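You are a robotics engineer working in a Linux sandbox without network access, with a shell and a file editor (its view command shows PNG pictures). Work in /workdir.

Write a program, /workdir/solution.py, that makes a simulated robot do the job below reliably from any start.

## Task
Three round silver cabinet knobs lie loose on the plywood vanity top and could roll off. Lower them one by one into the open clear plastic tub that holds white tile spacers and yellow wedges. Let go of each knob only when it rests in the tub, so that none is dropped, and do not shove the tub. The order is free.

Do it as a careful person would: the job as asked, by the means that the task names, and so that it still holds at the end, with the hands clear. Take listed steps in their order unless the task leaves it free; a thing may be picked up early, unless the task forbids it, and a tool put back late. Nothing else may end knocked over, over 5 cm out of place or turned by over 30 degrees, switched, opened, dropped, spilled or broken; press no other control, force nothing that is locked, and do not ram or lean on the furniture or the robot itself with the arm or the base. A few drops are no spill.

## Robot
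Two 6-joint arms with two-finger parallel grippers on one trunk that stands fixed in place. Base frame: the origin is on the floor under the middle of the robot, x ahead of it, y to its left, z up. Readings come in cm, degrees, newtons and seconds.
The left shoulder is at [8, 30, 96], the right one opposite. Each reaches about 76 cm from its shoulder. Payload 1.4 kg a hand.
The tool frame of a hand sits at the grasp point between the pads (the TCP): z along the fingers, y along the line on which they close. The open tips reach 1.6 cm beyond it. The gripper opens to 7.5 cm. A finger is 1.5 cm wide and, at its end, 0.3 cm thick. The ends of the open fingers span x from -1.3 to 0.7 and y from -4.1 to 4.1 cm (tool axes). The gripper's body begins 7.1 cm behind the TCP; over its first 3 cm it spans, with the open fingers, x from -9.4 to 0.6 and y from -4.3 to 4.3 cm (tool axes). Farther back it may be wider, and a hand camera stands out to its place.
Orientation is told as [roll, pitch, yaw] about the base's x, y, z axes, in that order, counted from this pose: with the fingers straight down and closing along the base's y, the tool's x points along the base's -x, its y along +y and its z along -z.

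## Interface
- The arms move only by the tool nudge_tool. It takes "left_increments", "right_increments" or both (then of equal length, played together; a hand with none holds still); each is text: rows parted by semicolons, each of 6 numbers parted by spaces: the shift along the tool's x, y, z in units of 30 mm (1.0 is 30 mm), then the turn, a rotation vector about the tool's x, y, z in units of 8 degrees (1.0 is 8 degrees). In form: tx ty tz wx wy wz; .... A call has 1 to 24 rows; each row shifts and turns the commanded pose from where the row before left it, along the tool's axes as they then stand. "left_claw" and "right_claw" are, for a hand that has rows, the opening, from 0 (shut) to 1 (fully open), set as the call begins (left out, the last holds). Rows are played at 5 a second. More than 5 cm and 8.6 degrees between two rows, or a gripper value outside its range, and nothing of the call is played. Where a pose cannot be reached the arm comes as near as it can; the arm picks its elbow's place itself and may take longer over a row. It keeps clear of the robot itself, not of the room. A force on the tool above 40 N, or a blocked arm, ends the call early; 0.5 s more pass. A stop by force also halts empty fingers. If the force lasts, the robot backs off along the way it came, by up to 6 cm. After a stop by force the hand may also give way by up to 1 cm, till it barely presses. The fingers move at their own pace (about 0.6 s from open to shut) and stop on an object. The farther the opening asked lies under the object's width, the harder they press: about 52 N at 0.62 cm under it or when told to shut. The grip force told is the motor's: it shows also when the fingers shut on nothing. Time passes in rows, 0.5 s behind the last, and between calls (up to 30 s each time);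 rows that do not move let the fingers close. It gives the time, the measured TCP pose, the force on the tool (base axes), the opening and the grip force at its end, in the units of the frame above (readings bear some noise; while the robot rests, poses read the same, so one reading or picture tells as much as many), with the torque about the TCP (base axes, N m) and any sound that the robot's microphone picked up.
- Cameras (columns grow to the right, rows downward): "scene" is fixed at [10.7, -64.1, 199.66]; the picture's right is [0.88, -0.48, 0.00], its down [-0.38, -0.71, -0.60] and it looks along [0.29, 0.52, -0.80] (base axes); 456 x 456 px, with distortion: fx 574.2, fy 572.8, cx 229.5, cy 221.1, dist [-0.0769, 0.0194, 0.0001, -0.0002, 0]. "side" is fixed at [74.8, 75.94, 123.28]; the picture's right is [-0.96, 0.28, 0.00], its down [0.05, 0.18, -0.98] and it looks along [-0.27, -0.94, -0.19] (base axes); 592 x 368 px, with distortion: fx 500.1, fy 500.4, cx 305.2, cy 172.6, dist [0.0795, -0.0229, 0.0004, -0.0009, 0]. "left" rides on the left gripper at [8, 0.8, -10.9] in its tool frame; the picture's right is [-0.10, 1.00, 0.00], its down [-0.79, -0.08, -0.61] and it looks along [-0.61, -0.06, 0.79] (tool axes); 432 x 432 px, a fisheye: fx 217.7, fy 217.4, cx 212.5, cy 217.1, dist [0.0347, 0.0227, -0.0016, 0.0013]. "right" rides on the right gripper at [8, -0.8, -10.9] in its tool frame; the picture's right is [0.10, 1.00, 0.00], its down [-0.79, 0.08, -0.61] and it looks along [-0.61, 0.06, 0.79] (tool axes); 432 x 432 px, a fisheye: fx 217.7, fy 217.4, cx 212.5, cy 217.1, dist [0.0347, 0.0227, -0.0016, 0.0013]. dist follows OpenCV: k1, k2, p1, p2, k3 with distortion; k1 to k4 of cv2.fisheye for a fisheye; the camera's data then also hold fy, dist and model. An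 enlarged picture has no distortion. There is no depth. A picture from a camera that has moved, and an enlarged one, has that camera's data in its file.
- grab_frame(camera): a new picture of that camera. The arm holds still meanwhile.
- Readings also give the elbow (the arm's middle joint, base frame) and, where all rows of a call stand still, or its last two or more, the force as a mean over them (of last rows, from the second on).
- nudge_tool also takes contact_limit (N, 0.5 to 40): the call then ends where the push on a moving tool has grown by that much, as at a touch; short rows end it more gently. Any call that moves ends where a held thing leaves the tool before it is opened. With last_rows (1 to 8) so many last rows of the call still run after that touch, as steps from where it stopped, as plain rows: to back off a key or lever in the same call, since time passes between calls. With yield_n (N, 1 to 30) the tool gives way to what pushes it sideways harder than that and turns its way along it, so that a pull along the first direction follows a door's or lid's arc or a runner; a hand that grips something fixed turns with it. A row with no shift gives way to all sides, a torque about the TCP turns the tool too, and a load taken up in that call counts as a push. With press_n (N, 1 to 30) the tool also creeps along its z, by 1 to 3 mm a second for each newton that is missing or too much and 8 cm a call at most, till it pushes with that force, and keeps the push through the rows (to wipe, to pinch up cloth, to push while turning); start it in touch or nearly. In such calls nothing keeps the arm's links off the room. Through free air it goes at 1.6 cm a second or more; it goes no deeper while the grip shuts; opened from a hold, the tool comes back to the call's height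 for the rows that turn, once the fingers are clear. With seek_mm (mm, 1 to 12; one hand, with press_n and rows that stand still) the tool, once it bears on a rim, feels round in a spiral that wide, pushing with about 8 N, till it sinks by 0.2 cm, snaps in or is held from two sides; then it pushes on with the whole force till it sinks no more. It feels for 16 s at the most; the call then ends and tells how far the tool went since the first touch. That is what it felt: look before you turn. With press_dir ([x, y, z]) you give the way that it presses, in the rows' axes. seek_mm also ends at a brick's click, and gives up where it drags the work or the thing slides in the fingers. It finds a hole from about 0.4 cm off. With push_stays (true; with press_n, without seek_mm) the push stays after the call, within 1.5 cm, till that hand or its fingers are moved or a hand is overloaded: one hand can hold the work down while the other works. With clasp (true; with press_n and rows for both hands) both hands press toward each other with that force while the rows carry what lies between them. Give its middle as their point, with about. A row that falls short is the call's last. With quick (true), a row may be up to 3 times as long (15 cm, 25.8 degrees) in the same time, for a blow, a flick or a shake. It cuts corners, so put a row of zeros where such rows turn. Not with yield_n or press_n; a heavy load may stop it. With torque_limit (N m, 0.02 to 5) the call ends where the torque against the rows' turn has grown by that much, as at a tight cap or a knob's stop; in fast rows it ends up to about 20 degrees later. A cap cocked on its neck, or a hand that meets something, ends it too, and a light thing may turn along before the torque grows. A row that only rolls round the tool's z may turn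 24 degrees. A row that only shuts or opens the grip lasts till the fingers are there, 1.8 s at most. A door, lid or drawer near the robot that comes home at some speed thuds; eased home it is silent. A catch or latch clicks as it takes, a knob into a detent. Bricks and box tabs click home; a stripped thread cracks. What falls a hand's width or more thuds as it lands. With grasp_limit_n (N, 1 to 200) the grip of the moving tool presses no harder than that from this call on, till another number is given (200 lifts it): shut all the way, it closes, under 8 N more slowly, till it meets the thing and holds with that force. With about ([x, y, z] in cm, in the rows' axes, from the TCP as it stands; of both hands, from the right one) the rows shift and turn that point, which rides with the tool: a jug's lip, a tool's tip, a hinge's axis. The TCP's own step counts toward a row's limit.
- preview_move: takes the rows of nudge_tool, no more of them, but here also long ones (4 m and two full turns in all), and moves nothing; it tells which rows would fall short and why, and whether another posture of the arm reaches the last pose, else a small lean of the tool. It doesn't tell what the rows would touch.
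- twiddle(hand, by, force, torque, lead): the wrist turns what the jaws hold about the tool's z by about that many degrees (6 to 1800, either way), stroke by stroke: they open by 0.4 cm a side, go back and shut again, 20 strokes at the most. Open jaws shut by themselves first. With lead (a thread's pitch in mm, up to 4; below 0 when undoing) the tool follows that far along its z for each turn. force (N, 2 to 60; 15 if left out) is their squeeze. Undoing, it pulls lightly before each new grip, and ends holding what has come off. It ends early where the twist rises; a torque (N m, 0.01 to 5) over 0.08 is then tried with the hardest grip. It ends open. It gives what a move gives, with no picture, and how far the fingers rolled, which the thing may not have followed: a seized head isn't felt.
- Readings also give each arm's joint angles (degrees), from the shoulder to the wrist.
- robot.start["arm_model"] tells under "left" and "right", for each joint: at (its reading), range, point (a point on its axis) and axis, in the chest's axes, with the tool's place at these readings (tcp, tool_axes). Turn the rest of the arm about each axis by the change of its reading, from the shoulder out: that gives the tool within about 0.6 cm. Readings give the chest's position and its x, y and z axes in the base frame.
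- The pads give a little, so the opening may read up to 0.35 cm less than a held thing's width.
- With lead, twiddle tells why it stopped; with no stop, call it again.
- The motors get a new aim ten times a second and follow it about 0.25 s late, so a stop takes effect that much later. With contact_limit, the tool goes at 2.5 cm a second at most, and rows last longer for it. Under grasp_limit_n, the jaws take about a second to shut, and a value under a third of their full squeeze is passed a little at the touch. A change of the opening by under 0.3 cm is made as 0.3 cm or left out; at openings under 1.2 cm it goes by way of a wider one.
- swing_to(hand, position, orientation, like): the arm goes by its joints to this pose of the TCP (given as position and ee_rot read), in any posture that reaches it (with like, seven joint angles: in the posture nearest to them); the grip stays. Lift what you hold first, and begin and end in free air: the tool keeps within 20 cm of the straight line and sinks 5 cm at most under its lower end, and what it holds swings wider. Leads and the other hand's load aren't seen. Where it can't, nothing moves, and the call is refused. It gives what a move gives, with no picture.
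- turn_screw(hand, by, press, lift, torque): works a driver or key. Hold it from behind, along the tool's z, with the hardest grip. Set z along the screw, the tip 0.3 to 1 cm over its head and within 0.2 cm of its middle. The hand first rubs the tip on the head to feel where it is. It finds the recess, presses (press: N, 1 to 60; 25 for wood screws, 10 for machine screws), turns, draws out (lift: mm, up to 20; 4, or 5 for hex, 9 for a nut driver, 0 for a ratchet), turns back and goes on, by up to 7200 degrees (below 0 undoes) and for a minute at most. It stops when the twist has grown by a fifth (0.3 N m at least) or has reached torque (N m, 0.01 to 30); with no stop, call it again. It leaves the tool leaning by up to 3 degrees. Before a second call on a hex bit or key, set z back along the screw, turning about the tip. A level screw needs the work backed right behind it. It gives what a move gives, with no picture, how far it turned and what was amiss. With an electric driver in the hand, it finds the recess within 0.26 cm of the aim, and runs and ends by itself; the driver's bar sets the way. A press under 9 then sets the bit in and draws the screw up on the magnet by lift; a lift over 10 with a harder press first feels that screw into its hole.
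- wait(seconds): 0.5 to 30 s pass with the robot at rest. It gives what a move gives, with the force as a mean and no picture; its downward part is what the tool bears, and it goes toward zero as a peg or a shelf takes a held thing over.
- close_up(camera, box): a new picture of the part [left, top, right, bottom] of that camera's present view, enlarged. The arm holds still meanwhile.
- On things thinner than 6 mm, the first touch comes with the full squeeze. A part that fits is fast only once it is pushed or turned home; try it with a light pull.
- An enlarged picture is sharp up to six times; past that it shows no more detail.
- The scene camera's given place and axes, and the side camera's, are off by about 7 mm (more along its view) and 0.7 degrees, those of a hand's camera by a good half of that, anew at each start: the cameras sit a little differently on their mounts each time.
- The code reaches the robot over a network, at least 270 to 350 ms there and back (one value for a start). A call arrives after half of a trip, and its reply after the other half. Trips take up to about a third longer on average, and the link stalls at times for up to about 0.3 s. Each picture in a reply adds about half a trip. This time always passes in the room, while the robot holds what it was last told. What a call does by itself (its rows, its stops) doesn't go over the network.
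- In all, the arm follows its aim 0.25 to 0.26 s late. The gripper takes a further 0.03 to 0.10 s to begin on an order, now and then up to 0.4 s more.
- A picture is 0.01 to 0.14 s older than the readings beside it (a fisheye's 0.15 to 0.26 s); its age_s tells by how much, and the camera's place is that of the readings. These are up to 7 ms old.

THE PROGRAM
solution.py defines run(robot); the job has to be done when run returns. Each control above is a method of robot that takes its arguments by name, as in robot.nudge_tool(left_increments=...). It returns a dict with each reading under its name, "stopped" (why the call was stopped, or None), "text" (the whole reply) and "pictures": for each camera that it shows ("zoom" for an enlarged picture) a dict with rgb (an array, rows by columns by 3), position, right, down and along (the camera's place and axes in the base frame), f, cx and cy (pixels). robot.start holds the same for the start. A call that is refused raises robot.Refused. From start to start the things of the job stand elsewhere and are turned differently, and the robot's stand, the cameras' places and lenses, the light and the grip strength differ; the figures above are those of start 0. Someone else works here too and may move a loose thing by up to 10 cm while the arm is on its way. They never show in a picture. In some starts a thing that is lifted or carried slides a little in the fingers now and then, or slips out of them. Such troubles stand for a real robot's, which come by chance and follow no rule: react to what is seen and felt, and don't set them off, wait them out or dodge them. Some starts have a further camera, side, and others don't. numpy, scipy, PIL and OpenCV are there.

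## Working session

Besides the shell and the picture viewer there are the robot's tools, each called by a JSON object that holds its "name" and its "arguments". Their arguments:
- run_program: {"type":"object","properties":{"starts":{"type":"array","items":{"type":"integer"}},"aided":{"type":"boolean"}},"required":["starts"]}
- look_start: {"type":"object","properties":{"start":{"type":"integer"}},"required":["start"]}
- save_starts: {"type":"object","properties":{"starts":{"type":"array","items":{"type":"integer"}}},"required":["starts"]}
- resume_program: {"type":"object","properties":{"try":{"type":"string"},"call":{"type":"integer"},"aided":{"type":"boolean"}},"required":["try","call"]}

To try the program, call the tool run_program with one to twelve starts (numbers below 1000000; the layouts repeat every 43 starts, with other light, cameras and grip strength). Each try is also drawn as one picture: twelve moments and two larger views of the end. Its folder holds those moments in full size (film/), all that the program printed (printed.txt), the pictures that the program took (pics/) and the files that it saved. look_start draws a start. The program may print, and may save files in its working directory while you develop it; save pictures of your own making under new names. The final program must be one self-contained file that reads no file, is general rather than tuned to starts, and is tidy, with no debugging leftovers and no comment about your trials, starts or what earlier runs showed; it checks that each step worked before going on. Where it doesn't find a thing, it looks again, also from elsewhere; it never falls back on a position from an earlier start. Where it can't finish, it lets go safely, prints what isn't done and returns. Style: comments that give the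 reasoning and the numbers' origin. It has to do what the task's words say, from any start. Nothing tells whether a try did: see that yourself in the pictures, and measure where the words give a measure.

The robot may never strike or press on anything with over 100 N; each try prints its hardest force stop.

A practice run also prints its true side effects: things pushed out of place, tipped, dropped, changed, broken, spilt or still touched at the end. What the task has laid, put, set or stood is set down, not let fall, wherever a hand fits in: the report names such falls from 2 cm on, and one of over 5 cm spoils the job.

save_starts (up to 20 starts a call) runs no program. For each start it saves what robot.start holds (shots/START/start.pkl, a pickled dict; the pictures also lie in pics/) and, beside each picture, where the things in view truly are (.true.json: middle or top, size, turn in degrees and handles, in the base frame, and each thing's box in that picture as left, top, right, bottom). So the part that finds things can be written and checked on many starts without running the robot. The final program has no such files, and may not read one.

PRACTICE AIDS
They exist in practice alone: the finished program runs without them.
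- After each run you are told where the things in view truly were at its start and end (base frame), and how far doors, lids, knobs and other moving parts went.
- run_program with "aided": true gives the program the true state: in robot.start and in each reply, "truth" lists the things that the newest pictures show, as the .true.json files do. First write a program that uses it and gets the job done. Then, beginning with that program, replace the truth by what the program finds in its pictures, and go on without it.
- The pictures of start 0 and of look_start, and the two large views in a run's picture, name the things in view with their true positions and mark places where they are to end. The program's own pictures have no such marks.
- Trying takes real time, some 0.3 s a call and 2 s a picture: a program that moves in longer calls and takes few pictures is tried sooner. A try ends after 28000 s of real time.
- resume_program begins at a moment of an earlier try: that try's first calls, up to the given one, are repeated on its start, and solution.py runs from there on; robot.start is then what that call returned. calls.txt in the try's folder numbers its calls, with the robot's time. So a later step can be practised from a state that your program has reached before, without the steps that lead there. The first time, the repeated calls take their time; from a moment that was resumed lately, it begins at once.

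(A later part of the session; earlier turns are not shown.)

{"name": "run_program", "arguments": {"starts": [1,2,3,4,8,18], "aided": true}}

```text
start 1: the program ran to its end; ended at 42 s after 36 calls; force stops 0; side effects: none; picture: runs/007_start1/film.png
truly, at the start (base frame, cm): cabinet knob middle [56.1, 27.4, 90.8], turned 81.0 degrees; clear plastic tub middle [61.5, 0.7, 93.5], turned -90.0 degrees; cabinet knob middle [50.3, -3.7, 90.8], turned -38.0 degrees; cabinet knob middle [47.3, 20.5, 90.8], turned 98.0 degrees; construction screw middle [45.9, -19.5, 90.4], turned -88.0 degrees; construction screw middle [45.9, -19.5, 91.2], turned 92.0 degrees; construction screw middle [45.9, -19.5, 92.0], turned -88.0 degrees; construction screw middle [45.9, -19.5, 92.8], turned 91.0 degrees; construction screw middle [47.0, -20.1, 90.4], turned 92.0 degrees; construction screw middle [45.9, -19.5, 93.6], turned -88.0 degrees; construction screw middle [47.0, -20.1, 91.2], turned -88.0 degrees; construction screw middle [47.0, -20.1, 92.0], turned 92.0 degrees; construction screw middle [47.0, -20.1, 92.8], turned -88.0 degrees; construction screw middle [47.0, -20.1, 93.6], turned 91.0 degrees; construction screw middle [48.0, -19.4, 90.4], turned -89.0 degrees; construction screw middle [48.0, -19.4, 91.2], turned 92.0 degrees
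truly, at the end (base frame, cm): cabinet knob middle [56.1, 27.4, 90.8], turned 81.0 degrees; clear plastic tub middle [61.5, 0.7, 93.5], turned -90.0 degrees; cabinet knob middle [50.3, -3.7, 90.8], turned -38.0 degrees; cabinet knob middle [50.5, 22.5, 90.7], turned 126.0 degrees; tile spacer middle [56.8, 5.1, 91.2], turned -97.0 degrees; tile spacer middle [56.8, 5.1, 90.7], turned -64.0 degrees; tile spacer middle [56.8, 5.1, 90.2], turned -119.0 degrees; tile spacer middle [59.8, 5.2, 91.2], turned -94.0 degrees; tile spacer middle [60.0, 5.1, 90.7], turned -123.0 degrees; tile spacer middle [60.0, 5.1, 90.2], turned -127.0 degrees; tile spacer middle [56.8, 2.2, 91.2], turned -86.0 degrees; tile spacer middle [56.7, 2.2, 90.7], turned -131.0 degrees; tile spacer middle [56.8, 2.2, 90.2], turned -109.0 degrees; tile spacer middle [63.1, 5.1, 91.2], turned -78.0 degrees; levelling wedge middle [56.7, 1.1, 92.2], turned -90.0 degrees; levelling wedge middle [59.1, 0.3, 92.2], turned 89.0 degrees
'cle', [61.5, 0.7, 93.5], -90.0), ('cab', [50.3, -3.7, 90.8], 0), ('cab', [47.3, 20.5, 90.8], 0)]
    candidate <[80.5   3.92 91.22] h-176 t69.4> 0.40 0.39
#20 scene [('cab', [56.1, 27.4, 90.8], 0), ('cle', [61.5, 0.7, 93.5], -90.0), ('cab', [50.3, -3.7, 90.8], 0), ('cab', [47.3, 20.5, 90.8], 0)]
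    candidate <[ 76.68 -12.14  91.22] h-60 t69.4> 0.39 0.18
#21 scene [('cab', [56.1, 27.4, 90.8], 0), ('cle', [61.5, 0.7, 93.5], -90.0), ('cab', [50.3, -3.7, 90.8], 0), ('cab', [47.3, 20.5, 90.8], 0)]
    candidate <[72.02 -3.05 91.22] h61 t69.4> 0.37 0.35
    via left <[46.58 21.1  95.8 ] h-12 t25.0>
#24 left [('cab', [56.1, 27.4, 90.8], 0), ('cle', [61.5, 0.7, 93.5], -90.0), ('cab', [50.3, -3.7, 90.8], 0), ('cab', [47.3, 20.5, 90.8], 0)]
    sight left <[47.41 20.15 89.4 ] yaw0 ax[-0.2  1.1]> 0.61 <[46.36 21.19 95.91] h-13 t24.9>
    learnt <[46.58 21.1  89.6 ] yaw0 ax[0. 0.]> [-0.81  0.85  0.22] [-0.72  0.35  0.33]
#26 left [('cab', [56.1, 27.4, 90.8], 0), ('cle', [61.5, 0.7, 93.5], -90.0), ('cab', [50.3, -3.7, 90.8], 0), ('cab', [47.3, 20.5, 90.8], 0)]
    sight left <[46.56 21.06 89.76] yaw0 ax[-0.  1.]> 0.60 <[46.35 21.24 92.69] h-12 t39.3>
    learnt <[46.56 21.1  89.6 ] yaw0 ax[0. 0.]> [-0.81  0.85  0.06] [-1.33  0.53  0.83]
#29 left [('cab', [56.1, 27.4, 90.8], 0), ('cle', [61.5, 0.7, 93.5], -90.0), ('cab', [50.3, -3.7, 90.8], 0), ('cab', [47.3, 20.5, 90.8], 0)]
    sight left <[46.57 21.15 89.57] yaw0 ax[0.2 0.4]> 0.64 <[46.3  21.11 90.52] h-12 t40.4>
    learnt <[46.57 21.15 89.6 ] yaw0 ax[0. 0.]> [-0.81  0.85  0.1 ] [-1.59  0.45  1.06]
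#32 left [('cab', [56.1, 27.4, 90.8], 0), ('cle', [61.5, 0.7, 93.5], -90.0), ('cab', [50.3, -3.7, 90.8], 0), ('cab', [47.0, 20.4, 93.0], 1)]
    held [ 0.39 -0.02  0.93] <[46.33 21.06 91.79] yaw0 ax[ 1.  -0.4]> 0.67 2.52
#33 TEXT clock: 37.8 | left_position: [46.3, 20.47, 95.16] | left_ee_rot: [-2.9, -55.7, -10.7] | left_force: [0.5, -0.9, -0.9] | left_moment: [0.03, -0.03, 0.01] | left_gripper_width: 0.0 | left_gripper_force: 14.0 | left_joint angles: [12.7, -2.4, 0.0, 129.7, -3.1, 88.8, 1.1] | left_elbow: [6.89, 29.8, 122.41] | right_positi []
RESULT h 0.90 f 0.3 F 14 tilt 40 | real h 0.96 f 0.25 | SLIP shake w 2.52 the knob slipped out of the fingers
#36 left [('cab', [56.1, 27.4, 90.8], 0), ('cle', [61.5, 0.7, 93.5], -90.0), ('cab', [50.3, -3.7, 90.8], 0), ('cab', [50.5, 22.5, 90.7], 109)]
    sight left <[47.38 22.87 91.75] yaw0 ax[-1.2 -1.5]> 0.24 <[46.38 21.16 93.26] h-12 t25.5>
LOST the knob is not where it was

start 2: the program ran to its end; ended at 105 s after 83 calls; force stops 0; side effects: none; picture: runs/007_start2/film.png
truly, at the start (base frame, cm): cabinet knob middle [58.4, 26.0, 90.8], turned 142.0 degrees; clear plastic tub middle [61.2, 5.4, 93.5], turned 14.0 degrees; cabinet knob middle [47.2, -10.0, 90.8], turned 82.0 degrees; cabinet knob middle [49.2, 7.1, 90.8], turned 167.0 degrees; construction screw middle [45.9, -19.5, 90.4], turned -88.0 degrees; construction screw middle [45.9, -19.5, 91.2], turned 92.0 degrees; construction screw middle [45.9, -19.5, 92.0], turned -88.0 degrees; construction screw middle [45.9, -19.5, 92.8], turned 91.0 degrees; construction screw middle [47.0, -20.1, 90.4], turned 92.0 degrees; construction screw middle [45.9, -19.5, 93.6], turned -88.0 degrees; construction screw middle [47.0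, -20.1, 91.2], turned -88.0 degrees; construction screw middle [47.0, -20.1, 92.0], turned 92.0 degrees; construction screw middle [47.0, -20.1, 92.8], turned -88.0 degrees; construction screw middle [47.0, -20.1, 93.6], turned 91.0 degrees; construction screw middle [48.0, -19.4, 90.4], turned -89.0 degrees; construction screw middle [48.0, -19.4, 91.2], turned 92.0 degrees
truly, at the end (base frame, cm): cabinet knob middle [59.1, 26.7, 90.8], turned 128.0 degrees; clear plastic tub middle [61.2, 5.4, 93.5], turned 14.0 degrees; cabinet knob middle [47.2, -10.0, 90.8], turned 82.0 degrees; cabinet knob middle [49.2, 7.1, 90.8], turned 167.0 degrees; orange rag middle [72.8, 27.5, 91.4], its own corners [[65.2, 30.6, 89.9], [67.5, 16.7, 90.0], [78.3, 21.0, 89.9], [79.2, 34.6, 89.9]], 39% lying open; levelling wedge middle [59.8, 10.0, 92.2], turned 14.0 degrees; tile spacer middle [58.7, 9.7, 91.2], turned 16.0 degrees; tile spacer middle [61.5, 10.4, 90.2], turned -24.0 degrees; tile spacer middle [61.5, 10.3, 90.7], turned 26.0 degrees; tile spacer middle [58.6, 9.6, 90.7], turned 51.0 degrees; tile spacer middle [58.6, 9.6, 90.2], turned 41.0 degrees; tile spacer middle [64.3, 11.1, 91.2], turned 26.0 degrees; tile spacer middle [64.4, 11.1, 90.7], turned -8.0 degrees; tile spacer middle [64.4, 11.1, 90.2], turned 31.0 degrees; tile spacer middle [55.8, 8.9, 90.7], turned 36.0 degrees; tile spacer middle [55.8, 8.9, 91.2], turned 14.0 degrees
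'cab', [56.9, 26.8, 93.9], 2), ('cle', [61.2, 5.4, 93.5], 14.0), ('cab', [47.2, -10.0, 90.8], 0), ('cab', [49.2, 7.1, 90.8], 0)]
    held [-0.01 -0.01  0.17] <[55.66 27.   92.62] yaw0 ax[-0.5 -1.8]> 0.59 3.04
RESULT h 0.15 f 0.0 F 35 tilt 25 | real h 0.16 f -0.01 | ok w 3.04 3.04 3.04 [ 0.06 -0.08  0.17] [-0.02 -0.02  0.17] [-0.01 -0.01  0.17] turn 1.6 0.2
#76 left [('cab', [56.9, 26.8, 90.9], 0), ('cle', [61.2, 5.4, 93.5], 14.0), ('cab', [47.2, -10.0, 90.8], 0), ('cab', [49.2, 7.1, 90.8], 0)]
    sight left <[55.7  26.97 89.76] yaw0 ax[-0.4  0.2]> 0.50 <[55.38 26.85 92.03] h-4 t39.1>
    learnt <[55.68 26.98 89.6 ] yaw0 ax[0. 0.]> [-1.42  0.37 -0.33] [-1.13  2.21  0.75]
#79 left [('cab', [56.9, 26.8, 90.9], 0), ('cle', [61.2, 5.4, 93.5], 14.0), ('cab', [47.2, -10.0, 90.8], 0), ('cab', [49.2, 7.1, 90.8], 0)]
    sight left <[55.73 27.2  89.58] yaw0 ax[0.2 0.5]> 0.52 <[55.3  27.02 90.  ] h-4 t39.7>
    learnt <[55.73 27.21 89.6 ] yaw0 ax[0. 0.]> [-1.42  0.37 -0.31] [-1.46  2.09  1.04]
#82 left [('cab', [56.9, 26.8, 90.9], 0), ('cle', [61.2, 5.4, 93.5], 14.0), ('cab', [47.2, -10.0, 90.8], 0), ('cab', [49.2, 7.1, 90.8], 0)]
    sight left <[55.72 27.2  89.6 ] yaw0 ax[0.  0.2]> 0.52 <[55.3  27.25 90.02] h-3 t39.8>
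    learnt <[55.72 27.2  89.6 ] yaw0 ax[0. 0.]> [-1.42  0.37 -0.31] [-1.55  2.1   1.12]
#83 TEXT clock: 105.1 | left_position: [56.58, 26.94, 92.42] | left_ee_rot: [-1.7, -43.0, -3.1] | left_force: [1.9, -0.5, 1.5] | left_mean force: [-2.14, -0.49, -0.04] | left_moment: [0.05, -0.02, 0.04] | left_gripper_width: 1.09 | left_gripper_force: 0.0 | left_joint angles: [2.8, 25.2, 0.0, 94.4, 17.4, 88.1, -0.2] | left_el []
CRASH Traceback (most recent call last):
  File "solution.py", line 1219, in run
    try: _run(_Spy(robot))
         ~~~~^^^^^^^^^^^^^
  File "solution.py", line 1148, in run
    Job(robot).run()
    ~~~~~~~~~~~~~~^^
  File "solution.py", line 1175, in experiment
    arm.shut(); w0 = arm.width; arm.held = h0 = arm.hand.inverse() @ knob; stage = "lift"; base = arm.hand
    ~~~~~~~~^^
  File "solution.py", line 741, in shut
    self.play(np.zeros((3, 6)), grasp_limit_n=GRIP_FORCE, **{f"{self.side}_claw": 0.0})
    ~~~~~~~~~^^^^^^^^^^^^^^^^^^^^^^^^^^^^^^^^^^^^^^^^^^^^^^^^^^^^^^^^^^^^^^^^^^^^^^^^^^
  File "solution.py", line 708, in play
    raise Setback(f"the {self.side} arm stopped: {cut_short}")
<run_path>.Setback: the left arm stopped: stopped in row 3 (left hand): the held thing left the tool; the commanded pose is now the measured one

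start 3: the program ran to its end; ended at 229 s after 183 calls; force stops 0; side effects: none; picture: runs/007_start3/film.png
truly, at the start (base frame, cm): cabinet knob middle [55.8, 34.2, 90.8], turned 157.0 degrees; clear plastic tub middle [59.2, 7.9, 93.5], turned 57.0 degrees; cabinet knob middle [42.8, 0.5, 90.8], turned 61.0 degrees; cabinet knob middle [43.0, 9.7, 90.8], turned 39.0 degrees; construction screw middle [45.9, -14.5, 90.4], turned -88.0 degrees; construction screw middle [45.9, -14.5, 91.2], turned 92.0 degrees; construction screw middle [45.9, -14.5, 92.0], turned -88.0 degrees; construction screw middle [45.9, -14.5, 92.8], turned 91.0 degrees; construction screw middle [47.0, -15.1, 90.4], turned 92.0 degrees; construction screw middle [47.0, -15.1, 91.2], turned -88.0 degrees; construction screw middle [45.9, -14.5, 93.6], turned -88.0 degrees; construction screw middle [47.0, -15.1, 92.0], turned 92.0 degrees; construction screw middle [47.0, -15.1, 92.8], turned -88.0 degrees; construction screw middle [47.0, -15.1, 93.6], turned 91.0 degrees; bit holder middle [48.6, -16.5, 94.7], turned -88.0 degrees; construction screw middle [48.0, -14.4, 93.6], turned -89.0 degrees
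truly, at the end (base frame, cm): cabinet knob middle [58.1, 34.7, 90.9], turned 167.0 degrees; clear plastic tub middle [59.2, 7.9, 93.5], turned 57.0 degrees; cabinet knob middle [42.8, 0.5, 90.8], turned 61.0 degrees; cabinet knob middle [43.0, 9.7, 90.8], turned 39.0 degrees; orange rag middle [72.8, 32.5, 91.4], its own corners [[65.2, 35.6, 89.9], [67.5, 21.7, 90.0], [78.3, 26.0, 89.9], [79.2, 39.6, 89.9]], 39% lying open; tile spacer middle [57.7, 14.2, 90.7], turned 35.0 degrees; tile spacer middle [57.6, 14.2, 91.2], turned 69.0 degrees; tile spacer middle [57.6, 14.2, 90.2], turned 74.0 degrees; left chest top drawer middle [61.1, 27.1, 72.1], slid to 0.0 (shut 0.0, open 41.2); tile spacer middle [60.2, 12.5, 90.7], turned 80.0 degrees; tile spacer middle [60.4, 12.4, 91.2], turned 65.0 degrees; tile spacer middle [60.2, 12.5, 90.2], turned 73.0 degrees; tile spacer middle [56.0, 11.7, 91.2], turned 64.0 degrees; tile spacer middle [56.0, 11.8, 90.2], turned 19.0 degrees; tile spacer middle [56.1, 11.7, 90.7], turned 70.0 degrees; levelling wedge middle [55.0, 10.3, 92.2], turned 58.0 degrees
truly, parts that move: left chest top drawer slides from 0 (shut) to 412 (open) mm: 0 at the start, 0 to 0 on the way, 0 at the end
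| SLIP lift w 1.44 the knob slipped out of the fingers
#149 left [('cab', [58.1, 34.3, 90.9], 0), ('cle', [59.2, 7.9, 93.5], 57.0), ('cab', [42.8, 0.5, 90.8], 0), ('cab', [43.0, 9.7, 90.8], 0)]
    sight left <[58.09 34.36 89.15] yaw0 ax[-0.1  0.3]> 0.61 <[56.83 34.32 92.94] h5 t25.6>
    learnt <[58.08 34.37 89.6 ] yaw0 ax[0. 0.]> [-0.12 -0.22 -0.35] [ 0.65  2.59 -1.13]
#156 left [('cab', [58.1, 34.3, 90.9], 0), ('cle', [59.2, 7.9, 93.5], 57.0), ('cab', [42.8, 0.5, 90.8], 0), ('cab', [43.0, 9.7, 90.8], 0)]
    sight left <[58.07 34.43 89.74] yaw0 ax[-0.3  0.3]> 0.59 <[57.65 34.33 90.12] h5 t25.3>
    learnt <[58.07 34.43 89.6 ] yaw0 ax[0. 0.]> [-0.12 -0.22 -0.48] [ 0.45  2.78 -1.03]
#159 left [('cab', [57.9, 34.2, 94.0], 1), ('cle', [59.2, 7.9, 93.5], 57.0), ('cab', [42.8, 0.5, 90.8], 0), ('cab', [43.0, 9.7, 90.8], 0)]
    held [-0.14 -0.01  0.56] <[57.97 34.32 92.73] yaw-0 ax[-0.6  0.8]> 0.62 2.80
#163 left [('cab', [57.8, 34.6, 92.8], 7), ('cle', [59.2, 7.9, 93.5], 57.0), ('cab', [42.8, 0.5, 90.8], 0), ('cab', [43.0, 9.7, 90.8], 0)]
    held [-0.08  0.01  0.71] <[57.83 34.53 91.64] yaw1 ax[-0.1  6.4]> 0.61 2.76
RESULT h 0.50 f 0.3 F 14 tilt 25 | real h 0.38 f 0.42 | ok w 2.80 2.80 2.76 [-0.13  0.1   0.53] [-0.14 -0.01  0.56] [-0.08  0.01  0.71] turn 1.0 5.6
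#169 left [('cab', [58.1, 34.5, 90.9], 0), ('cle', [59.2, 7.9, 93.5], 57.0), ('cab', [42.8, 0.5, 90.8], 0), ('cab', [43.0, 9.7, 90.8], 0)]
    sight left <[58.03 34.79 89.94] yaw0 ax[ 0.1 -0.4]> 0.56 <[57.7  34.39 91.78] h5 t39.4>
    learnt <[58.03 34.78 89.6 ] yaw0 ax[0. 0.]> [-0.12 -0.22 -0.83] [ 0.72  2.76 -1.25]
#173 left [('cab', [58.1, 34.5, 90.9], 0), ('cle', [59.2, 7.9, 93.5], 57.0), ('cab', [42.8, 0.5, 90.8], 0), ('cab', [43.0, 9.7, 90.8], 0)]
    sight left <[58.02 34.89 89.52] yaw0 ax[-0.2 -0. ]> 0.57 <[57.68 34.77 89.85] h5 t40.5>
    learnt <[58.02 34.89 89.6 ] yaw0 ax[0. 0.]> [-0.12 -0.22 -0.75] [ 0.73  2.96 -1.27]
#176 left [('cab', [57.8, 34.4, 92.5], 2), ('cle', [59.2, 7.9, 93.5], 57.0), ('cab', [42.8, 0.5, 90.8], 0), ('cab', [43.0, 9.7, 90.8], 0)]
    held [-0.08 -0.01  0.47] <[57.71 34.71 91.37] yaw-0 ax[1.4 0.9]> 0.64 2.80
#180 left [('cab', [57.9, 35.0, 93.1], 1), ('cle', [59.2, 7.9, 93.5], 57.0), ('cab', [42.8, 0.5, 90.8], 0), ('cab', [43.0, 9.7, 90.8], 0)]
    held [-0.11  0.    0.52] <[57.87 35.1  91.94] yaw1 ax[0.8 0.4]> 0.62 2.80
RESULT h 0.15 f 0.3 F 35 tilt 40 | real h 0.33 f 0.35 | ok w 2.80 2.80 2.80 [0.03 0.05 0.42] [-0.08 -0.01  0.47] [-0.11  0.    0.52] turn 0.8 0.4

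start 4: the program ran to its end; ended at 234 s after 175 calls; force stops 0; side effects: none; picture: runs/007_start4/film.png
truly, at the start (base frame, cm): cabinet knob middle [51.5, 26.7, 90.8], turned 65.0 degrees; clear plastic tub middle [54.1, -3.4, 93.5], turned -60.0 degrees; cabinet knob middle [39.5, -9.0, 90.8], turned -176.0 degrees; cabinet knob middle [47.0, 15.2, 90.8], turned -141.0 degrees; construction screw middle [40.9, -19.5, 90.4], turned -88.0 degrees; construction screw middle [40.9, -19.5, 91.2], turned 92.0 degrees; construction screw middle [42.0, -20.1, 90.4], turned 92.0 degrees; construction screw middle [40.9, -19.5, 92.0], turned -88.0 degrees; construction screw middle [42.0, -20.1, 91.2], turned -88.0 degrees; construction screw middle [42.0, -20.1, 92.0], turned 92.0 degrees; construction screw middle [40.9, -19.5, 92.8], turned 91.0 degrees; construction screw middle [42.0, -20.1, 92.8], turned -88.0 degrees; construction screw middle [40.9, -19.5, 93.6], turned -88.0 degrees; construction screw middle [42.0, -20.1, 93.6], turned 91.0 degrees; bit holder middle [43.6, -21.5, 94.7], turned -88.0 degrees; construction screw middle [43.0, -19.4, 91.2], turned 92.0 degrees
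truly, at the end (base frame, cm): cabinet knob middle [51.5, 26.7, 90.8], turned 65.0 degrees; clear plastic tub middle [54.1, -3.4, 93.5], turned -60.0 degrees; cabinet knob middle [39.5, -9.0, 90.8], turned -176.0 degrees; cabinet knob middle [47.4, 15.1, 90.9], turned -130.0 degrees; tile spacer middle [53.3, 1.2, 91.2], turned -48.0 degrees; tile spacer middle [53.3, 1.2, 90.7], turned -37.0 degrees; tile spacer middle [53.3, 1.2, 90.2], turned -81.0 degrees; tile spacer middle [55.9, 2.7, 91.2], turned -60.0 degrees; tile spacer middle [56.0, 2.8, 90.2], turned -21.0 degrees; tile spacer middle [56.0, 2.7, 90.7], turned -38.0 degrees; tile spacer middle [50.4, -0.3, 91.2], turned -65.0 degrees; tile spacer middle [50.6, -0.3, 90.7], turned -94.0 degrees; tile spacer middle [50.6, -0.3, 90.2], turned -98.0 degrees; tile spacer middle [47.8, -1.9, 91.2], turned -68.0 degrees; tile spacer middle [47.8, -1.9, 90.7], turned -35.0 degrees; tile spacer middle [47.8, -1.9, 90.2], turned -90.0 degrees
12 92.62] yaw0 ax[ 0.2 -0.4]> 0.62 2.86
RESULT h 0.15 f 0.0 F 35 tilt 40 | real h 0.18 f 0.09 | ok w 2.86 2.86 2.86 [ 0.14 -0.01  0.08] [ 0.16 -0.02  0.11] [ 0.16 -0.03  0.13] turn 0.3 0.2
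#153 left [('cab', [51.5, 26.7, 90.8], 0), ('cle', [54.1, -3.4, 93.5], -60.0), ('cab', [39.5, -9.0, 90.8], 0), ('cab', [47.0, 15.1, 90.9], 0)]
    sight left <[47.37 15.06 89.64] yaw0 ax[ 0.1 -0.1]> 0.61 <[47.52 15.   93.13] h-20 t25.3>
    learnt <[47.37 15.05 89.6 ] yaw0 ax[0. 0.]> [0.42 0.05 0.33] [-2.08 -0.1   0.7 ]
#156 left [('cab', [51.5, 26.7, 90.8], 0), ('cle', [54.1, -3.4, 93.5], -60.0), ('cab', [39.5, -9.0, 90.8], 0), ('cab', [47.0, 15.1, 90.9], 0)]
    sight left <[47.33 15.07 89.67] yaw0 ax[0.3 0.2]> 0.55 <[47.36 15.06 90.6 ] h-20 t25.7>
    learnt <[47.34 15.07 89.6 ] yaw0 ax[0. 0.]> [0.42 0.05 0.27] [-2.26 -0.27  0.79]
#158 TEXT clock: 211.1 | left_position: [47.01, 15.16, 94.68] | left_ee_rot: [-2.4, -25.6, -18.8] | left_force: [-0.4, 0.2, 0.5] | left_moment: [-0.03, 0.01, -0.02] | left_gripper_width: 0.0 | left_gripper_force: 42.5 | left_joint angles: [19.0, 22.4, 0.0, 86.3, 45.7, 87.6, 0.1] | left_elbow: [17.4, 26.09, 120.41] | right_posi []
RESULT h 0.90 f 0.0 F 35 tilt 25 | real h 0.93 f -0.03 | SLIP lift w 2.17 the knob slipped out of the fingers
#161 left [('cab', [51.5, 26.7, 90.8], 0), ('cle', [54.1, -3.4, 93.5], -60.0), ('cab', [39.5, -9.0, 90.8], 0), ('cab', [47.2, 15.0, 90.9], 0)]
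    sight left <[47.51 15.04 89.55] yaw0 ax[ 0.6 -0.1]> 0.62 <[47.14 15.1  92.32] h-20 t39.4>
    learnt <[47.53 15.04 89.6 ] yaw0 ax[0. 0.]> [0.42 0.05 0.31] [-2.31 -0.75  0.85]
#165 left [('cab', [51.5, 26.7, 90.8], 0), ('cle', [54.1, -3.4, 93.5], -60.0), ('cab', [39.5, -9.0, 90.8], 0), ('cab', [47.2, 15.0, 90.9], 0)]
    sight left <[47.54 15.06 89.56] yaw0 ax[-0.2 -0.1]> 0.63 <[47.3  15.06 90.1 ] h-20 t40.6>
    learnt <[47.53 15.06 89.6 ] yaw0 ax[0. 0.]> [0.42 0.05 0.35] [-2.21 -0.65  0.76]
#168 left [('cab', [51.5, 26.7, 90.8], 0), ('cle', [54.1, -3.4, 93.5], -60.0), ('cab', [39.5, -9.0, 90.8], 0), ('cab', [47.0, 15.1, 93.0], 5)]
    held [0.09 0.01 0.68] <[47.41 15.03 91.84] yaw-0 ax[2.1 3.8]> 0.62 2.71
#172 left [('cab', [51.5, 26.7, 90.8], 0), ('cle', [54.1, -3.4, 93.5], -60.0), ('cab', [39.5, -9.0, 90.8], 0), ('cab', [47.2, 15.2, 93.5], 5)]
    held [ 0.09 -0.01  0.7 ] <[47.6  15.02 92.28] yaw0 ax[1.8 4.6]> 0.63 2.71
RESULT h 0.50 f 0.3 F 35 tilt 40 | real h 0.54 f 0.23 | ok w 2.75 2.71 2.71 [0.3  0.01 0.48] [0.09 0.01 0.68] [ 0.09 -0.01  0.7 ] turn 4.1 0.7

start 8: the program ran to its end; ended at 256 s after 194 calls; force stops 0; side effects: none; picture: runs/007_start8/film.png
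truly, at the start (base frame, cm): cabinet knob middle [43.8, 33.9, 90.8], turned -117.0 degrees; clear plastic tub middle [59.7, 6.2, 93.5], turned 47.0 degrees; cabinet knob middle [44.2, -4.3, 90.8], turned 9.0 degrees; cabinet knob middle [41.9, 10.3, 90.8], turned 125.0 degrees; construction screw middle [45.9, -14.5, 90.4], turned -88.0 degrees; construction screw middle [45.9, -14.5, 91.2], turned 92.0 degrees; construction screw middle [45.9, -14.5, 92.0], turned -88.0 degrees; construction screw middle [45.9, -14.5, 92.8], turned 91.0 degrees; construction screw middle [47.0, -15.1, 90.4], turned 92.0 degrees; construction screw middle [47.0, -15.1, 91.2], turned -88.0 degrees; construction screw middle [45.9, -14.5, 93.6], turned -88.0 degrees; construction screw middle [47.0, -15.1, 92.0], turned 92.0 degrees; construction screw middle [47.0, -15.1, 92.8], turned -88.0 degrees; construction screw middle [47.0, -15.1, 93.6], turned 91.0 degrees; bit holder middle [48.6, -16.5, 94.7], turned -88.0 degrees; construction screw middle [48.0, -14.4, 93.6], turned -89.0 degrees
truly, at the end (base frame, cm): cabinet knob middle [43.9, 36.1, 90.9], turned -100.0 degrees; clear plastic tub middle [59.7, 6.2, 93.5], turned 47.0 degrees; cabinet knob middle [44.2, -4.3, 90.8], turned 9.0 degrees; cabinet knob middle [41.9, 10.3, 90.8], turned 125.0 degrees; left chest top drawer middle [61.1, 27.1, 72.1], slid to 0.0 (shut 0.0, open 41.2); tile spacer middle [59.2, 12.7, 91.2], turned 59.0 degrees; tile spacer middle [59.3, 12.7, 90.7], turned 25.0 degrees; tile spacer middle [59.3, 12.7, 90.2], turned 64.0 degrees; tile spacer middle [57.2, 10.5, 91.2], turned 54.0 degrees; tile spacer middle [57.2, 10.6, 90.2], turned 9.0 degrees; tile spacer middle [57.3, 10.5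, 90.7], turned 60.0 degrees; levelling wedge middle [56.0, 9.3, 92.2], turned 48.0 degrees; orange rag middle [72.8, 32.5, 91.4], its own corners [[65.2, 35.6, 89.9], [67.5, 21.7, 90.0], [78.3, 26.0, 89.9], [79.2, 39.6, 89.9]], 39% lying open; tile spacer middle [55.2, 8.4, 91.2], turned 49.0 degrees; tile spacer middle [55.2, 8.4, 90.7], turned 84.0 degrees; tile spacer middle [55.3, 8.3, 90.2], turned 74.0 degrees
truly, parts that move: left chest top drawer slides from 0 (shut) to 412 (open) mm: 0 at the start, 0 to 0 on the way, 0 at the end
, 0)]
    sight left <[41.55 38.08 90.24] yaw0 ax[ 0.2 -0.9]> 0.61 <[41.72 37.91 92.88] h10 t39.4>
    learnt <[41.56 38.04 89.6 ] yaw0 ax[0. 0.]> [-1.83  2.08 -1.76] [ 2.53  5.92 -2.91]
#170 left [('cab', [43.3, 35.4, 90.9], 0), ('cle', [59.7, 6.2, 93.5], 47.0), ('cab', [44.2, -4.3, 90.8], 0), ('cab', [41.9, 10.3, 90.8], 0)]
    sight left <[41.4  37.99 89.64] yaw0 ax[ 0.3 -0.3]> 0.61 <[41.63 38.01 90.58] h10 t40.5>
    learnt <[41.4  37.99 89.6 ] yaw0 ax[0. 0.]> [-1.83  2.08 -1.79] [ 2.71  5.7  -3.09]
#176 left [('cab', [43.3, 35.4, 90.9], 0), ('cle', [59.7, 6.2, 93.5], 47.0), ('cab', [44.2, -4.3, 90.8], 0), ('cab', [41.9, 10.3, 90.8], 0)]
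    sight left <[41.43 37.98 89.64] yaw0 ax[0.1 0.1]> 0.60 <[41.35 37.99 90.4 ] h9 t39.9>
    learnt <[41.43 37.99 89.6 ] yaw0 ax[0. 0.]> [-1.83  2.08 -1.83] [ 2.67  5.6  -3.06]
#178 TEXT clock: 233.2 | left_position: [42.89, 35.83, 96.12] | left_ee_rot: [5.3, -46.2, 6.0] | left_force: [0.1, -0.8, -2.2] | left_moment: [0.01, -0.04, 0.05] | left_gripper_width: 0.0 | left_gripper_force: 0.1 | left_joint angles: [-6.8, -7.3, 0.0, 125.5, 15.6, 94.7, -0.6] | left_elbow: [4.61, 29.8, 122.19] | right_positio []
RESULT h 0.90 f 0.0 F 35 tilt 40 | real h 0.77 f 0.07 | SLIP lift w 1.71 the knob slipped out of the fingers
#181 left [('cab', [43.9, 35.9, 90.9], 0), ('cle', [59.7, 6.2, 93.5], 47.0), ('cab', [44.2, -4.3, 90.8], 0), ('cab', [41.9, 10.3, 90.8], 0)]
    sight left <[42.25 38.47 88.91] yaw0 ax[-0.4  0.7]> 0.58 <[40.94 37.94 92.69] h10 t25.1>
    learnt <[42.23 38.51 89.6 ] yaw0 ax[0. 0.]> [-1.83  2.08 -1.14] [ 2.11  5.79 -2.75]
#184 left [('cab', [43.9, 35.9, 90.9], 0), ('cle', [59.7, 6.2, 93.5], 47.0), ('cab', [44.2, -4.3, 90.8], 0), ('cab', [41.9, 10.3, 90.8], 0)]
    sight left <[42.22 38.65 89.56] yaw0 ax[-0.2  0.3]> 0.59 <[41.9  38.47 90.17] h11 t25.6>
    learnt <[42.22 38.66 89.6 ] yaw0 ax[0. 0.]> [-1.83  2.08 -1.1 ] [ 1.85  5.9  -2.61]
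#187 left [('cab', [43.7, 35.8, 92.9], 2), ('cle', [59.7, 6.2, 93.5], 47.0), ('cab', [44.2, -4.3, 90.8], 0), ('cab', [41.9, 10.3, 90.8], 0)]
    held [-0.28  0.02  0.51] <[42.07 38.54 91.71] yaw0 ax[1.4 0.4]> 0.59 2.83
#191 left [('cab', [43.8, 36.3, 93.3], 1), ('cle', [59.7, 6.2, 93.5], 47.0), ('cab', [44.2, -4.3, 90.8], 0), ('cab', [41.9, 10.3, 90.8], 0)]
    held [-0.28  0.02  0.51] <[42.11 38.83 92.12] yaw1 ax[0.8 0.2]> 0.60 2.83
RESULT h 0.50 f 0.3 F 14 tilt 25 | real h 0.61 f 0.35 | ok w 2.83 2.83 2.83 [-0.22  0.09  0.5 ] [-0.28  0.02  0.51] [-0.28  0.02  0.51] turn 0.1 0.0

start 18: the program ran to its end; ended at 94 s after 74 calls; force stops 0; side effects: none; picture: runs/007_start18/film.png
truly, at the start (base frame, cm): cabinet knob middle [48.8, 29.8, 90.8], turned 71.0 degrees; clear plastic tub middle [58.9, 2.8, 93.5], turned 111.0 degrees; cabinet knob middle [42.8, -5.6, 90.8], turned 133.0 degrees; cabinet knob middle [44.2, 9.8, 90.8], turned -16.0 degrees; construction screw middle [45.9, -19.5, 90.4], turned -88.0 degrees; construction screw middle [45.9, -19.5, 91.2], turned 92.0 degrees; construction screw middle [45.9, -19.5, 92.0], turned -88.0 degrees; construction screw middle [45.9, -19.5, 92.8], turned 91.0 degrees; construction screw middle [47.0, -20.1, 90.4], turned 92.0 degrees; construction screw middle [45.9, -19.5, 93.6], turned -88.0 degrees; construction screw middle [47.0, -20.1, 91.2], turned -88.0 degrees; construction screw middle [47.0, -20.1, 92.0], turned 92.0 degrees; construction screw middle [47.0, -20.1, 92.8], turned -88.0 degrees; construction screw middle [47.0, -20.1, 93.6], turned 91.0 degrees; construction screw middle [48.0, -19.4, 90.4], turned -89.0 degrees; construction screw middle [48.0,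 -19.4, 91.2], turned 92.0 degrees
truly, at the end (base frame, cm): cabinet knob middle [49.2, 32.8, 90.8], turned 75.0 degrees; clear plastic tub middle [58.9, 2.8, 93.5], turned 111.0 degrees; cabinet knob middle [42.8, -5.6, 90.8], turned 133.0 degrees; cabinet knob middle [44.2, 9.8, 90.8], turned -16.0 degrees; orange rag middle [72.8, 27.5, 91.4], its own corners [[65.2, 30.6, 89.9], [67.5, 16.7, 90.0], [78.3, 21.0, 89.9], [79.2, 34.6, 89.9]], 39% lying open; tile spacer middle [55.9, 6.4, 91.2], turned 119.0 degrees; tile spacer middle [58.9, 7.5, 91.2], turned 111.0 degrees; tile spacer middle [58.8, 7.5, 90.7], turned 145.0 degrees; tile spacer middle [55.8, 6.3, 90.7], turned 134.0 degrees; tile spacer middle [55.8, 6.3, 90.2], turned 126.0 degrees; tile spacer middle [58.9, 7.5, 90.2], turned 76.0 degrees; tile spacer middle [52.9, 5.3, 90.7], turned 89.0 degrees; tile spacer middle [52.9, 5.2, 91.2], turned 123.0 degrees; tile spacer middle [61.7, 8.6, 90.7], turned 86.0 degrees; tile spacer middle [61.9, 8.6, 91.2], turned 114.0 degrees; tile spacer middle [52.9, 5.2, 90.2], turned 128.0 degrees
truly, parts that move: left chest top drawer slides from 0 (shut) to 412 (open) mm: 0 at the start, 0 to 0 on the way, 0 at the end
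 [ 0.87 -0.52 -0.28] [ 1.37  3.   -0.87]
#51 left [('cab', [48.6, 29.9, 90.9], 0), ('cle', [58.9, 2.8, 93.5], 111.0), ('cab', [42.8, -5.6, 90.8], 0), ('cab', [44.2, 9.8, 90.8], 0)]
    sight left <[49.6  29.46 89.61] yaw0 ax[-0.1  0.3]> 0.60 <[49.63 29.28 90.22] h-1 t25.7>
    learnt <[49.6  29.46 89.6 ] yaw0 ax[0. 0.]> [ 0.87 -0.52 -0.3 ] [ 1.18  3.1  -0.77]
#54 left [('cab', [48.3, 29.8, 92.8], 2), ('cle', [58.9, 2.8, 93.5], 111.0), ('cab', [42.8, -5.6, 90.8], 0), ('cab', [44.2, 9.8, 90.8], 0)]
    held [0.1  0.01 0.42] <[49.35 29.28 91.54] yaw-0 ax[1.6 0.5]> 0.62 2.81
#58 left [('cab', [48.5, 30.1, 93.3], 1), ('cle', [58.9, 2.8, 93.5], 111.0), ('cab', [42.8, -5.6, 90.8], 0), ('cab', [44.2, 9.8, 90.8], 0)]
    held [0.1  0.01 0.41] <[49.58 29.47 92.08] yaw1 ax[1.  0.4]> 0.64 2.81
RESULT h 0.50 f 0.0 F 35 tilt 25 | real h 0.60 f -0.03 | ok w 2.81 2.81 2.81 [0.18 0.13 0.35] [0.1  0.01 0.42] [0.1  0.01 0.41] turn 0.6 0.1
#63 left [('cab', [48.6, 30.0, 90.9], 0), ('cle', [58.9, 2.8, 93.5], 111.0), ('cab', [42.8, -5.6, 90.8], 0), ('cab', [44.2, 9.8, 90.8], 0)]
    sight left <[49.54 29.56 89.88] yaw0 ax[ 0.3 -0.3]> 0.60 <[49.32 29.37 92.26] h-1 t39.5>
    learnt <[49.55 29.55 89.6 ] yaw0 ax[0. 0.]> [ 0.87 -0.52 -0.58] [ 1.39  2.86 -0.95]
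#66 left [('cab', [48.6, 30.0, 90.9], 0), ('cle', [58.9, 2.8, 93.5], 111.0), ('cab', [42.8, -5.6, 90.8], 0), ('cab', [44.2, 9.8, 90.8], 0)]
    sight left <[49.56 29.56 89.57] yaw0 ax[-0.2 -0.1]> 0.59 <[49.27 29.52 90.13] h-1 t40.5>
    learnt <[49.56 29.56 89.6 ] yaw0 ax[0. 0.]> [ 0.87 -0.52 -0.55] [ 1.45  3.02 -1.  ]
#69 left [('cab', [48.3, 29.9, 92.7], 2), ('cle', [58.9, 2.8, 93.5], 111.0), ('cab', [42.8, -5.6, 90.8], 0), ('cab', [44.2, 9.8, 90.8], 0)]
    held [0.13 0.01 0.74] <[49.34 29.48 91.54] yaw-0 ax[ 0.7 -2. ]> 0.62 2.77
#71 TEXT clock: 90.1 | left_position: [47.87, 33.7, 95.47] | left_ee_rot: [2.5, -43.1, 11.8] | left_force: [2.6, -0.7, 0.9] | left_moment: [-0.02, -0.02, 0.0] | left_gripper_width: 1.69 | left_gripper_force: 0.0 | left_joint angles: [-2.2, 5.7, 0.0, 112.2, 19.7, 99.0, 7.1] | left_elbow: [10.62, 30.18, 122.3] | right_position: []
RESULT h 0.50 f 0.3 F 14 tilt 40 | real h 0.56 f 0.29 | SLIP shake w 2.81 the knob slipped out of the fingers
#74 left [('cab', [49.2, 32.8, 90.8], 0), ('cle', [58.9, 2.8, 93.5], 111.0), ('cab', [42.8, -5.6, 90.8], 0), ('cab', [44.2, 9.8, 90.8], 0)]
    sight left <[50.58 31.62 88.79] yaw0 ax[0.3 1. ]> 0.26 <[49.42 29.71 92.71] h-0 t25.7>
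LOST the knob is not where it was
```

```bash
cd /workdir/runs; for d in 007_*; do grep RESULT $d/printed.txt | sed "s/^RESULT/${d#007_start}/; s/the knob slipped.*//"; done | sort -k13,13n -t' ' | awk '{print}' | sed 's/  */ /g' | sort -k3,3 -k5,5 -k7,7 | cut -c1-150
```

```text
18 h 0.15 f 0.0 F 14 tilt 40 | real h 0.20 f 0.06 | ok w 2.84 2.84 2.84 [ 0.12 -0. 0.2 ] [0.03 0. 0.22] [0.03 0.01 0.21] turn 0.5 0.1
2 h 0.15 f 0.0 F 14 tilt 40 | real h 0.15 f -1.09 | SLIP lift w 2.67 
3 h 0.15 f 0.0 F 14 tilt 25 | real h 0.20 f -0.07 | SLIP lift w 2.84 
4 h 0.15 f 0.0 F 14 tilt 40 | real h 0.31 f 0.12 | ok w 2.86 2.86 2.86 [0.1 0.08 0.26] [0.04 0. 0.37] [0.02 0.01 0.39] turn 0.3 0.2
8 h 0.15 f 0.0 F 14 tilt 40 | real h 0.17 f -0.03 | ok w 3.04 2.90 2.87 [ 0.26 -0.11 0.12] [0.39 0.06 0.07] [0.47 0.04 0.08] turn 4.5 2.6
2 h 0.15 f 0.0 F 35 tilt 25 | real h 0.16 f -0.01 | ok w 3.04 3.04 3.04 [ 0.06 -0.08 0.17] [-0.02 -0.02 0.17] [-0.01 -0.01 0.17] turn 1.6 0.2
3 h 0.15 f 0.0 F 35 tilt 25 | real h 0.11 f 0.06 | ok w 2.84 2.84 2.84 [0.07 0.12 0.05] [-0.01 0. 0.14] [-0.03 0. 0.16] turn 1.0 0.1
4 h 0.15 f 0.0 F 35 tilt 40 | real h 0.18 f 0.09 | ok w 2.86 2.86 2.86 [ 0.14 -0.01 0.08] [ 0.16 -0.02 0.11] [ 0.16 -0.03 0.13] turn 0.3 0.2
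8 h 0.15 f 0.0 F 35 tilt 25 | real h 0.23 f 0.05 | ok w 2.83 2.83 2.83 [0.06 0.15 0.21] [0.07 0.01 0.19] [0.07 0.02 0.18] turn 0.2 0.0
3 h 0.15 f 0.3 F 14 tilt 25 | real h 0.14 f 0.28 | ok w 2.84 2.84 2.84 [-0.12 0.09 0.18] [-0.18 -0. 0.22] [-0.19 -0.01 0.24] turn 0.3 0.0
4 h 0.15 f 0.3 F 14 tilt 25 | real h 0.22 f 0.33 | ok w 2.85 2.85 2.85 [-0.21 0.03 0.27] [-0.29 -0.01 0.36] [-0.31 -0.01 0.39] turn 0.4 0.1
8 h 0.15 f 0.3 F 14 tilt 40 | real h 0.22 f 0.32 | ok w 2.87 2.87 2.87 [-0.09 -0.04 0.37] [-0.13 0.03 0.36] [-0.13 0.03 0.36] turn 0.5 0.1
3 h 0.15 f 0.3 F 35 tilt 40 | real h 0.33 f 0.35 | ok w 2.80 2.80 2.80 [0.03 0.05 0.42] [-0.08 -0.01 0.47] [-0.11 0. 0.52] turn 0.8 0.4
4 h 0.15 f 0.3 F 35 tilt 25 | real h 0.18 f 0.31 | ok w 2.95 2.95 2.95 [-0.14 0.09 0.24] [-0.22 -0.01 0.31] [-0.23 -0.01 0.32] turn 0.6 0.3
8 h 0.15 f 0.3 F 35 tilt 25 | real h 0.25 f 0.41 | ok w 2.83 2.83 2.83 [-0.2 0.21 0.34] [-0.2 0.02 0.31] [-0.2 0.02 0.31] turn 0.3 0.0
2 h 0.50 f 0.0 F 14 tilt 40 | real h 0.56 f 0.08 | SLIP lift w 2.64 
3 h 0.50 f 0.0 F 14 tilt 40 | real h 0.61 f -0.05 | ok w 2.72 2.72 2.72 [ 0.48 -0.19 0.41] [ 0.39 -0.01 0.56] [ 0.4 -0. 0.57] turn 0.6 0.3
4 h 0.50 f 0.0 F 14 tilt 40 | real h 0.54 f 0.12 | ok w 2.83 2.83 2.83 [0.14 0.08 0.3 ] [ 0.08 -0.01 0.43] [ 0.05 -0.01 0.47] turn 0.2 0.4
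8 h 0.50 f 0.0 F 14 tilt 40 | real h 0.43 f -0.06 | ok w 2.83 2.83 2.83 [ 0.34 -0.01 0.29] [0.33 0.03 0.21] [0.34 0.03 0.2 ] turn 1.1 0.1
18 h 0.50 f 0.0 F 35 tilt 25 | real h 0.60 f -0.03 | ok w 2.81 2.81 2.81 [0.18 0.13 0.35] [0.1 0.01 0.42] [0.1 0.01 0.41] turn 0.6 0.1
3 h 0.50 f 0.0 F 35 tilt 40 | real h 0.55 f 0.10 | SLIP lift w 2.20 
4 h 0.50 f 0.0 F 35 tilt 25 | real h 0.42 f 0.06 | ok w 2.79 2.79 2.79 [ 0.13 -0.03 0.38] [0.07 0. 0.45] [ 0.07 -0. 0.46] turn 0.3 0.1
8 h 0.50 f 0.0 F 35 tilt 25 | real h 0.58 f 0.03 | ok w 2.76 2.76 2.76 [0.19 0.07 0.48] [0.15 0.03 0.46] [0.16 0.03 0.46] turn 0.3 0.1
18 h 0.50 f 0.3 F 14 tilt 40 | real h 0.56 f 0.29 | SLIP shake w 2.81 
3 h 0.50 f 0.3 F 14 tilt 25 | real h 0.38 f 0.42 | ok w 2.80 2.80 2.76 [-0.13 0.1 0.53] [-0.14 -0.01 0.56] [-0.08 0.01 0.71] turn 1.0 5.6
4 h 0.50 f 0.3 F 14 tilt 40 | real h 0.64 f 0.37 | SLIP lift w 2.75 
8 h 0.50 f 0.3 F 14 tilt 25 | real h 0.61 f 0.35 | ok w 2.83 2.83 2.83 [-0.22 0.09 0.5 ] [-0.28 0.02 0.51] [-0.28 0.02 0.51] turn 0.1 0.0
3 h 0.50 f 0.3 F 35 tilt 40 | real h 0.57 f 0.38 | SLIP lift w 1.92 
4 h 0.50 f 0.3 F 35 tilt 40 | real h 0.54 f 0.23 | ok w 2.75 2.71 2.71 [0.3 0.01 0.48] [0.09 0.01 0.68] [ 0.09 -0.01 0.7 ] turn 4.1 0.7
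8 h 0.50 f 0.3 F 35 tilt 25 | real h 0.49 f 0.44 | ok w 2.83 2.83 2.83 [-0.19 0.07 0.56] [-0.32 0.01 0.59] [-0.33 0.01 0.61] turn 0.1 0.1
2 h 0.90 f 0.0 F 14 tilt 25 | real h 0.87 f 0.04 | SLIP lift w 2.31 
3 h 0.90 f 0.0 F 14 tilt 40 | real h 0.86 f 0.04 | ok w 2.68 2.68 2.68 [ 0.55 -0.02 0.52] [ 0.48 -0.01 0.58] [0.47 0. 0.59] turn 0.3 0.3
4 h 0.90 f 0.0 F 14 tilt 25 | real h 0.98 f 0.01 | SLIP lift w 2.77 
8 h 0.90 f 0.0 F 14 tilt 40 | real h 0.91 f -0.17 | SLIP lift w 2.59 
3 h 0.90 f 0.0 F 35 tilt 25 | real h 0.80 f 0.07 | SLIP lift w 1.60 
4 h 0.90 f 0.0 F 35 tilt 25 | real h 0.93 f -0.03 | SLIP lift w 2.17 
8 h 0.90 f 0.0 F 35 tilt 40 | real h 0.77 f 0.07 | SLIP lift w 1.71 
1 h 0.90 f 0.3 F 14 tilt 40 | real h 0.96 f 0.25 | SLIP shake w 2.52 
18 h 0.90 f 0.3 F 14 tilt 25 | real h 0.90 f 0.36 | SLIP lift w 2.52 
3 h 0.90 f 0.3 F 14 tilt 25 | real h 1.08 f 0.38 | SLIP lift w 2.56 
4 h 0.90 f 0.3 F 14 tilt 40 | real h 0.88 f 0.27 | SLIP lift w 2.48 
8 h 0.90 f 0.3 F 14 tilt 40 | real h 0.75 f 0.19 | ok w 2.73 2.73 2.73 [ 0.34 -0.09 0.66] [0.3 0.03 0.69] [0.29 0.03 0.7 ] turn 0.2 0.1
3 h 0.90 f 0.3 F 35 tilt 40 | real h 1.00 f 0.36 | SLIP lift w 1.44 
4 h 0.90 f 0.3 F 35 tilt 25 | real h 0.95 f 0.23 | SLIP lift w 1.96 
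8 h 0.90 f 0.3 F 35 tilt 25 | real h 0.72 f 0.31 | SLIP lift w 2.52 
```

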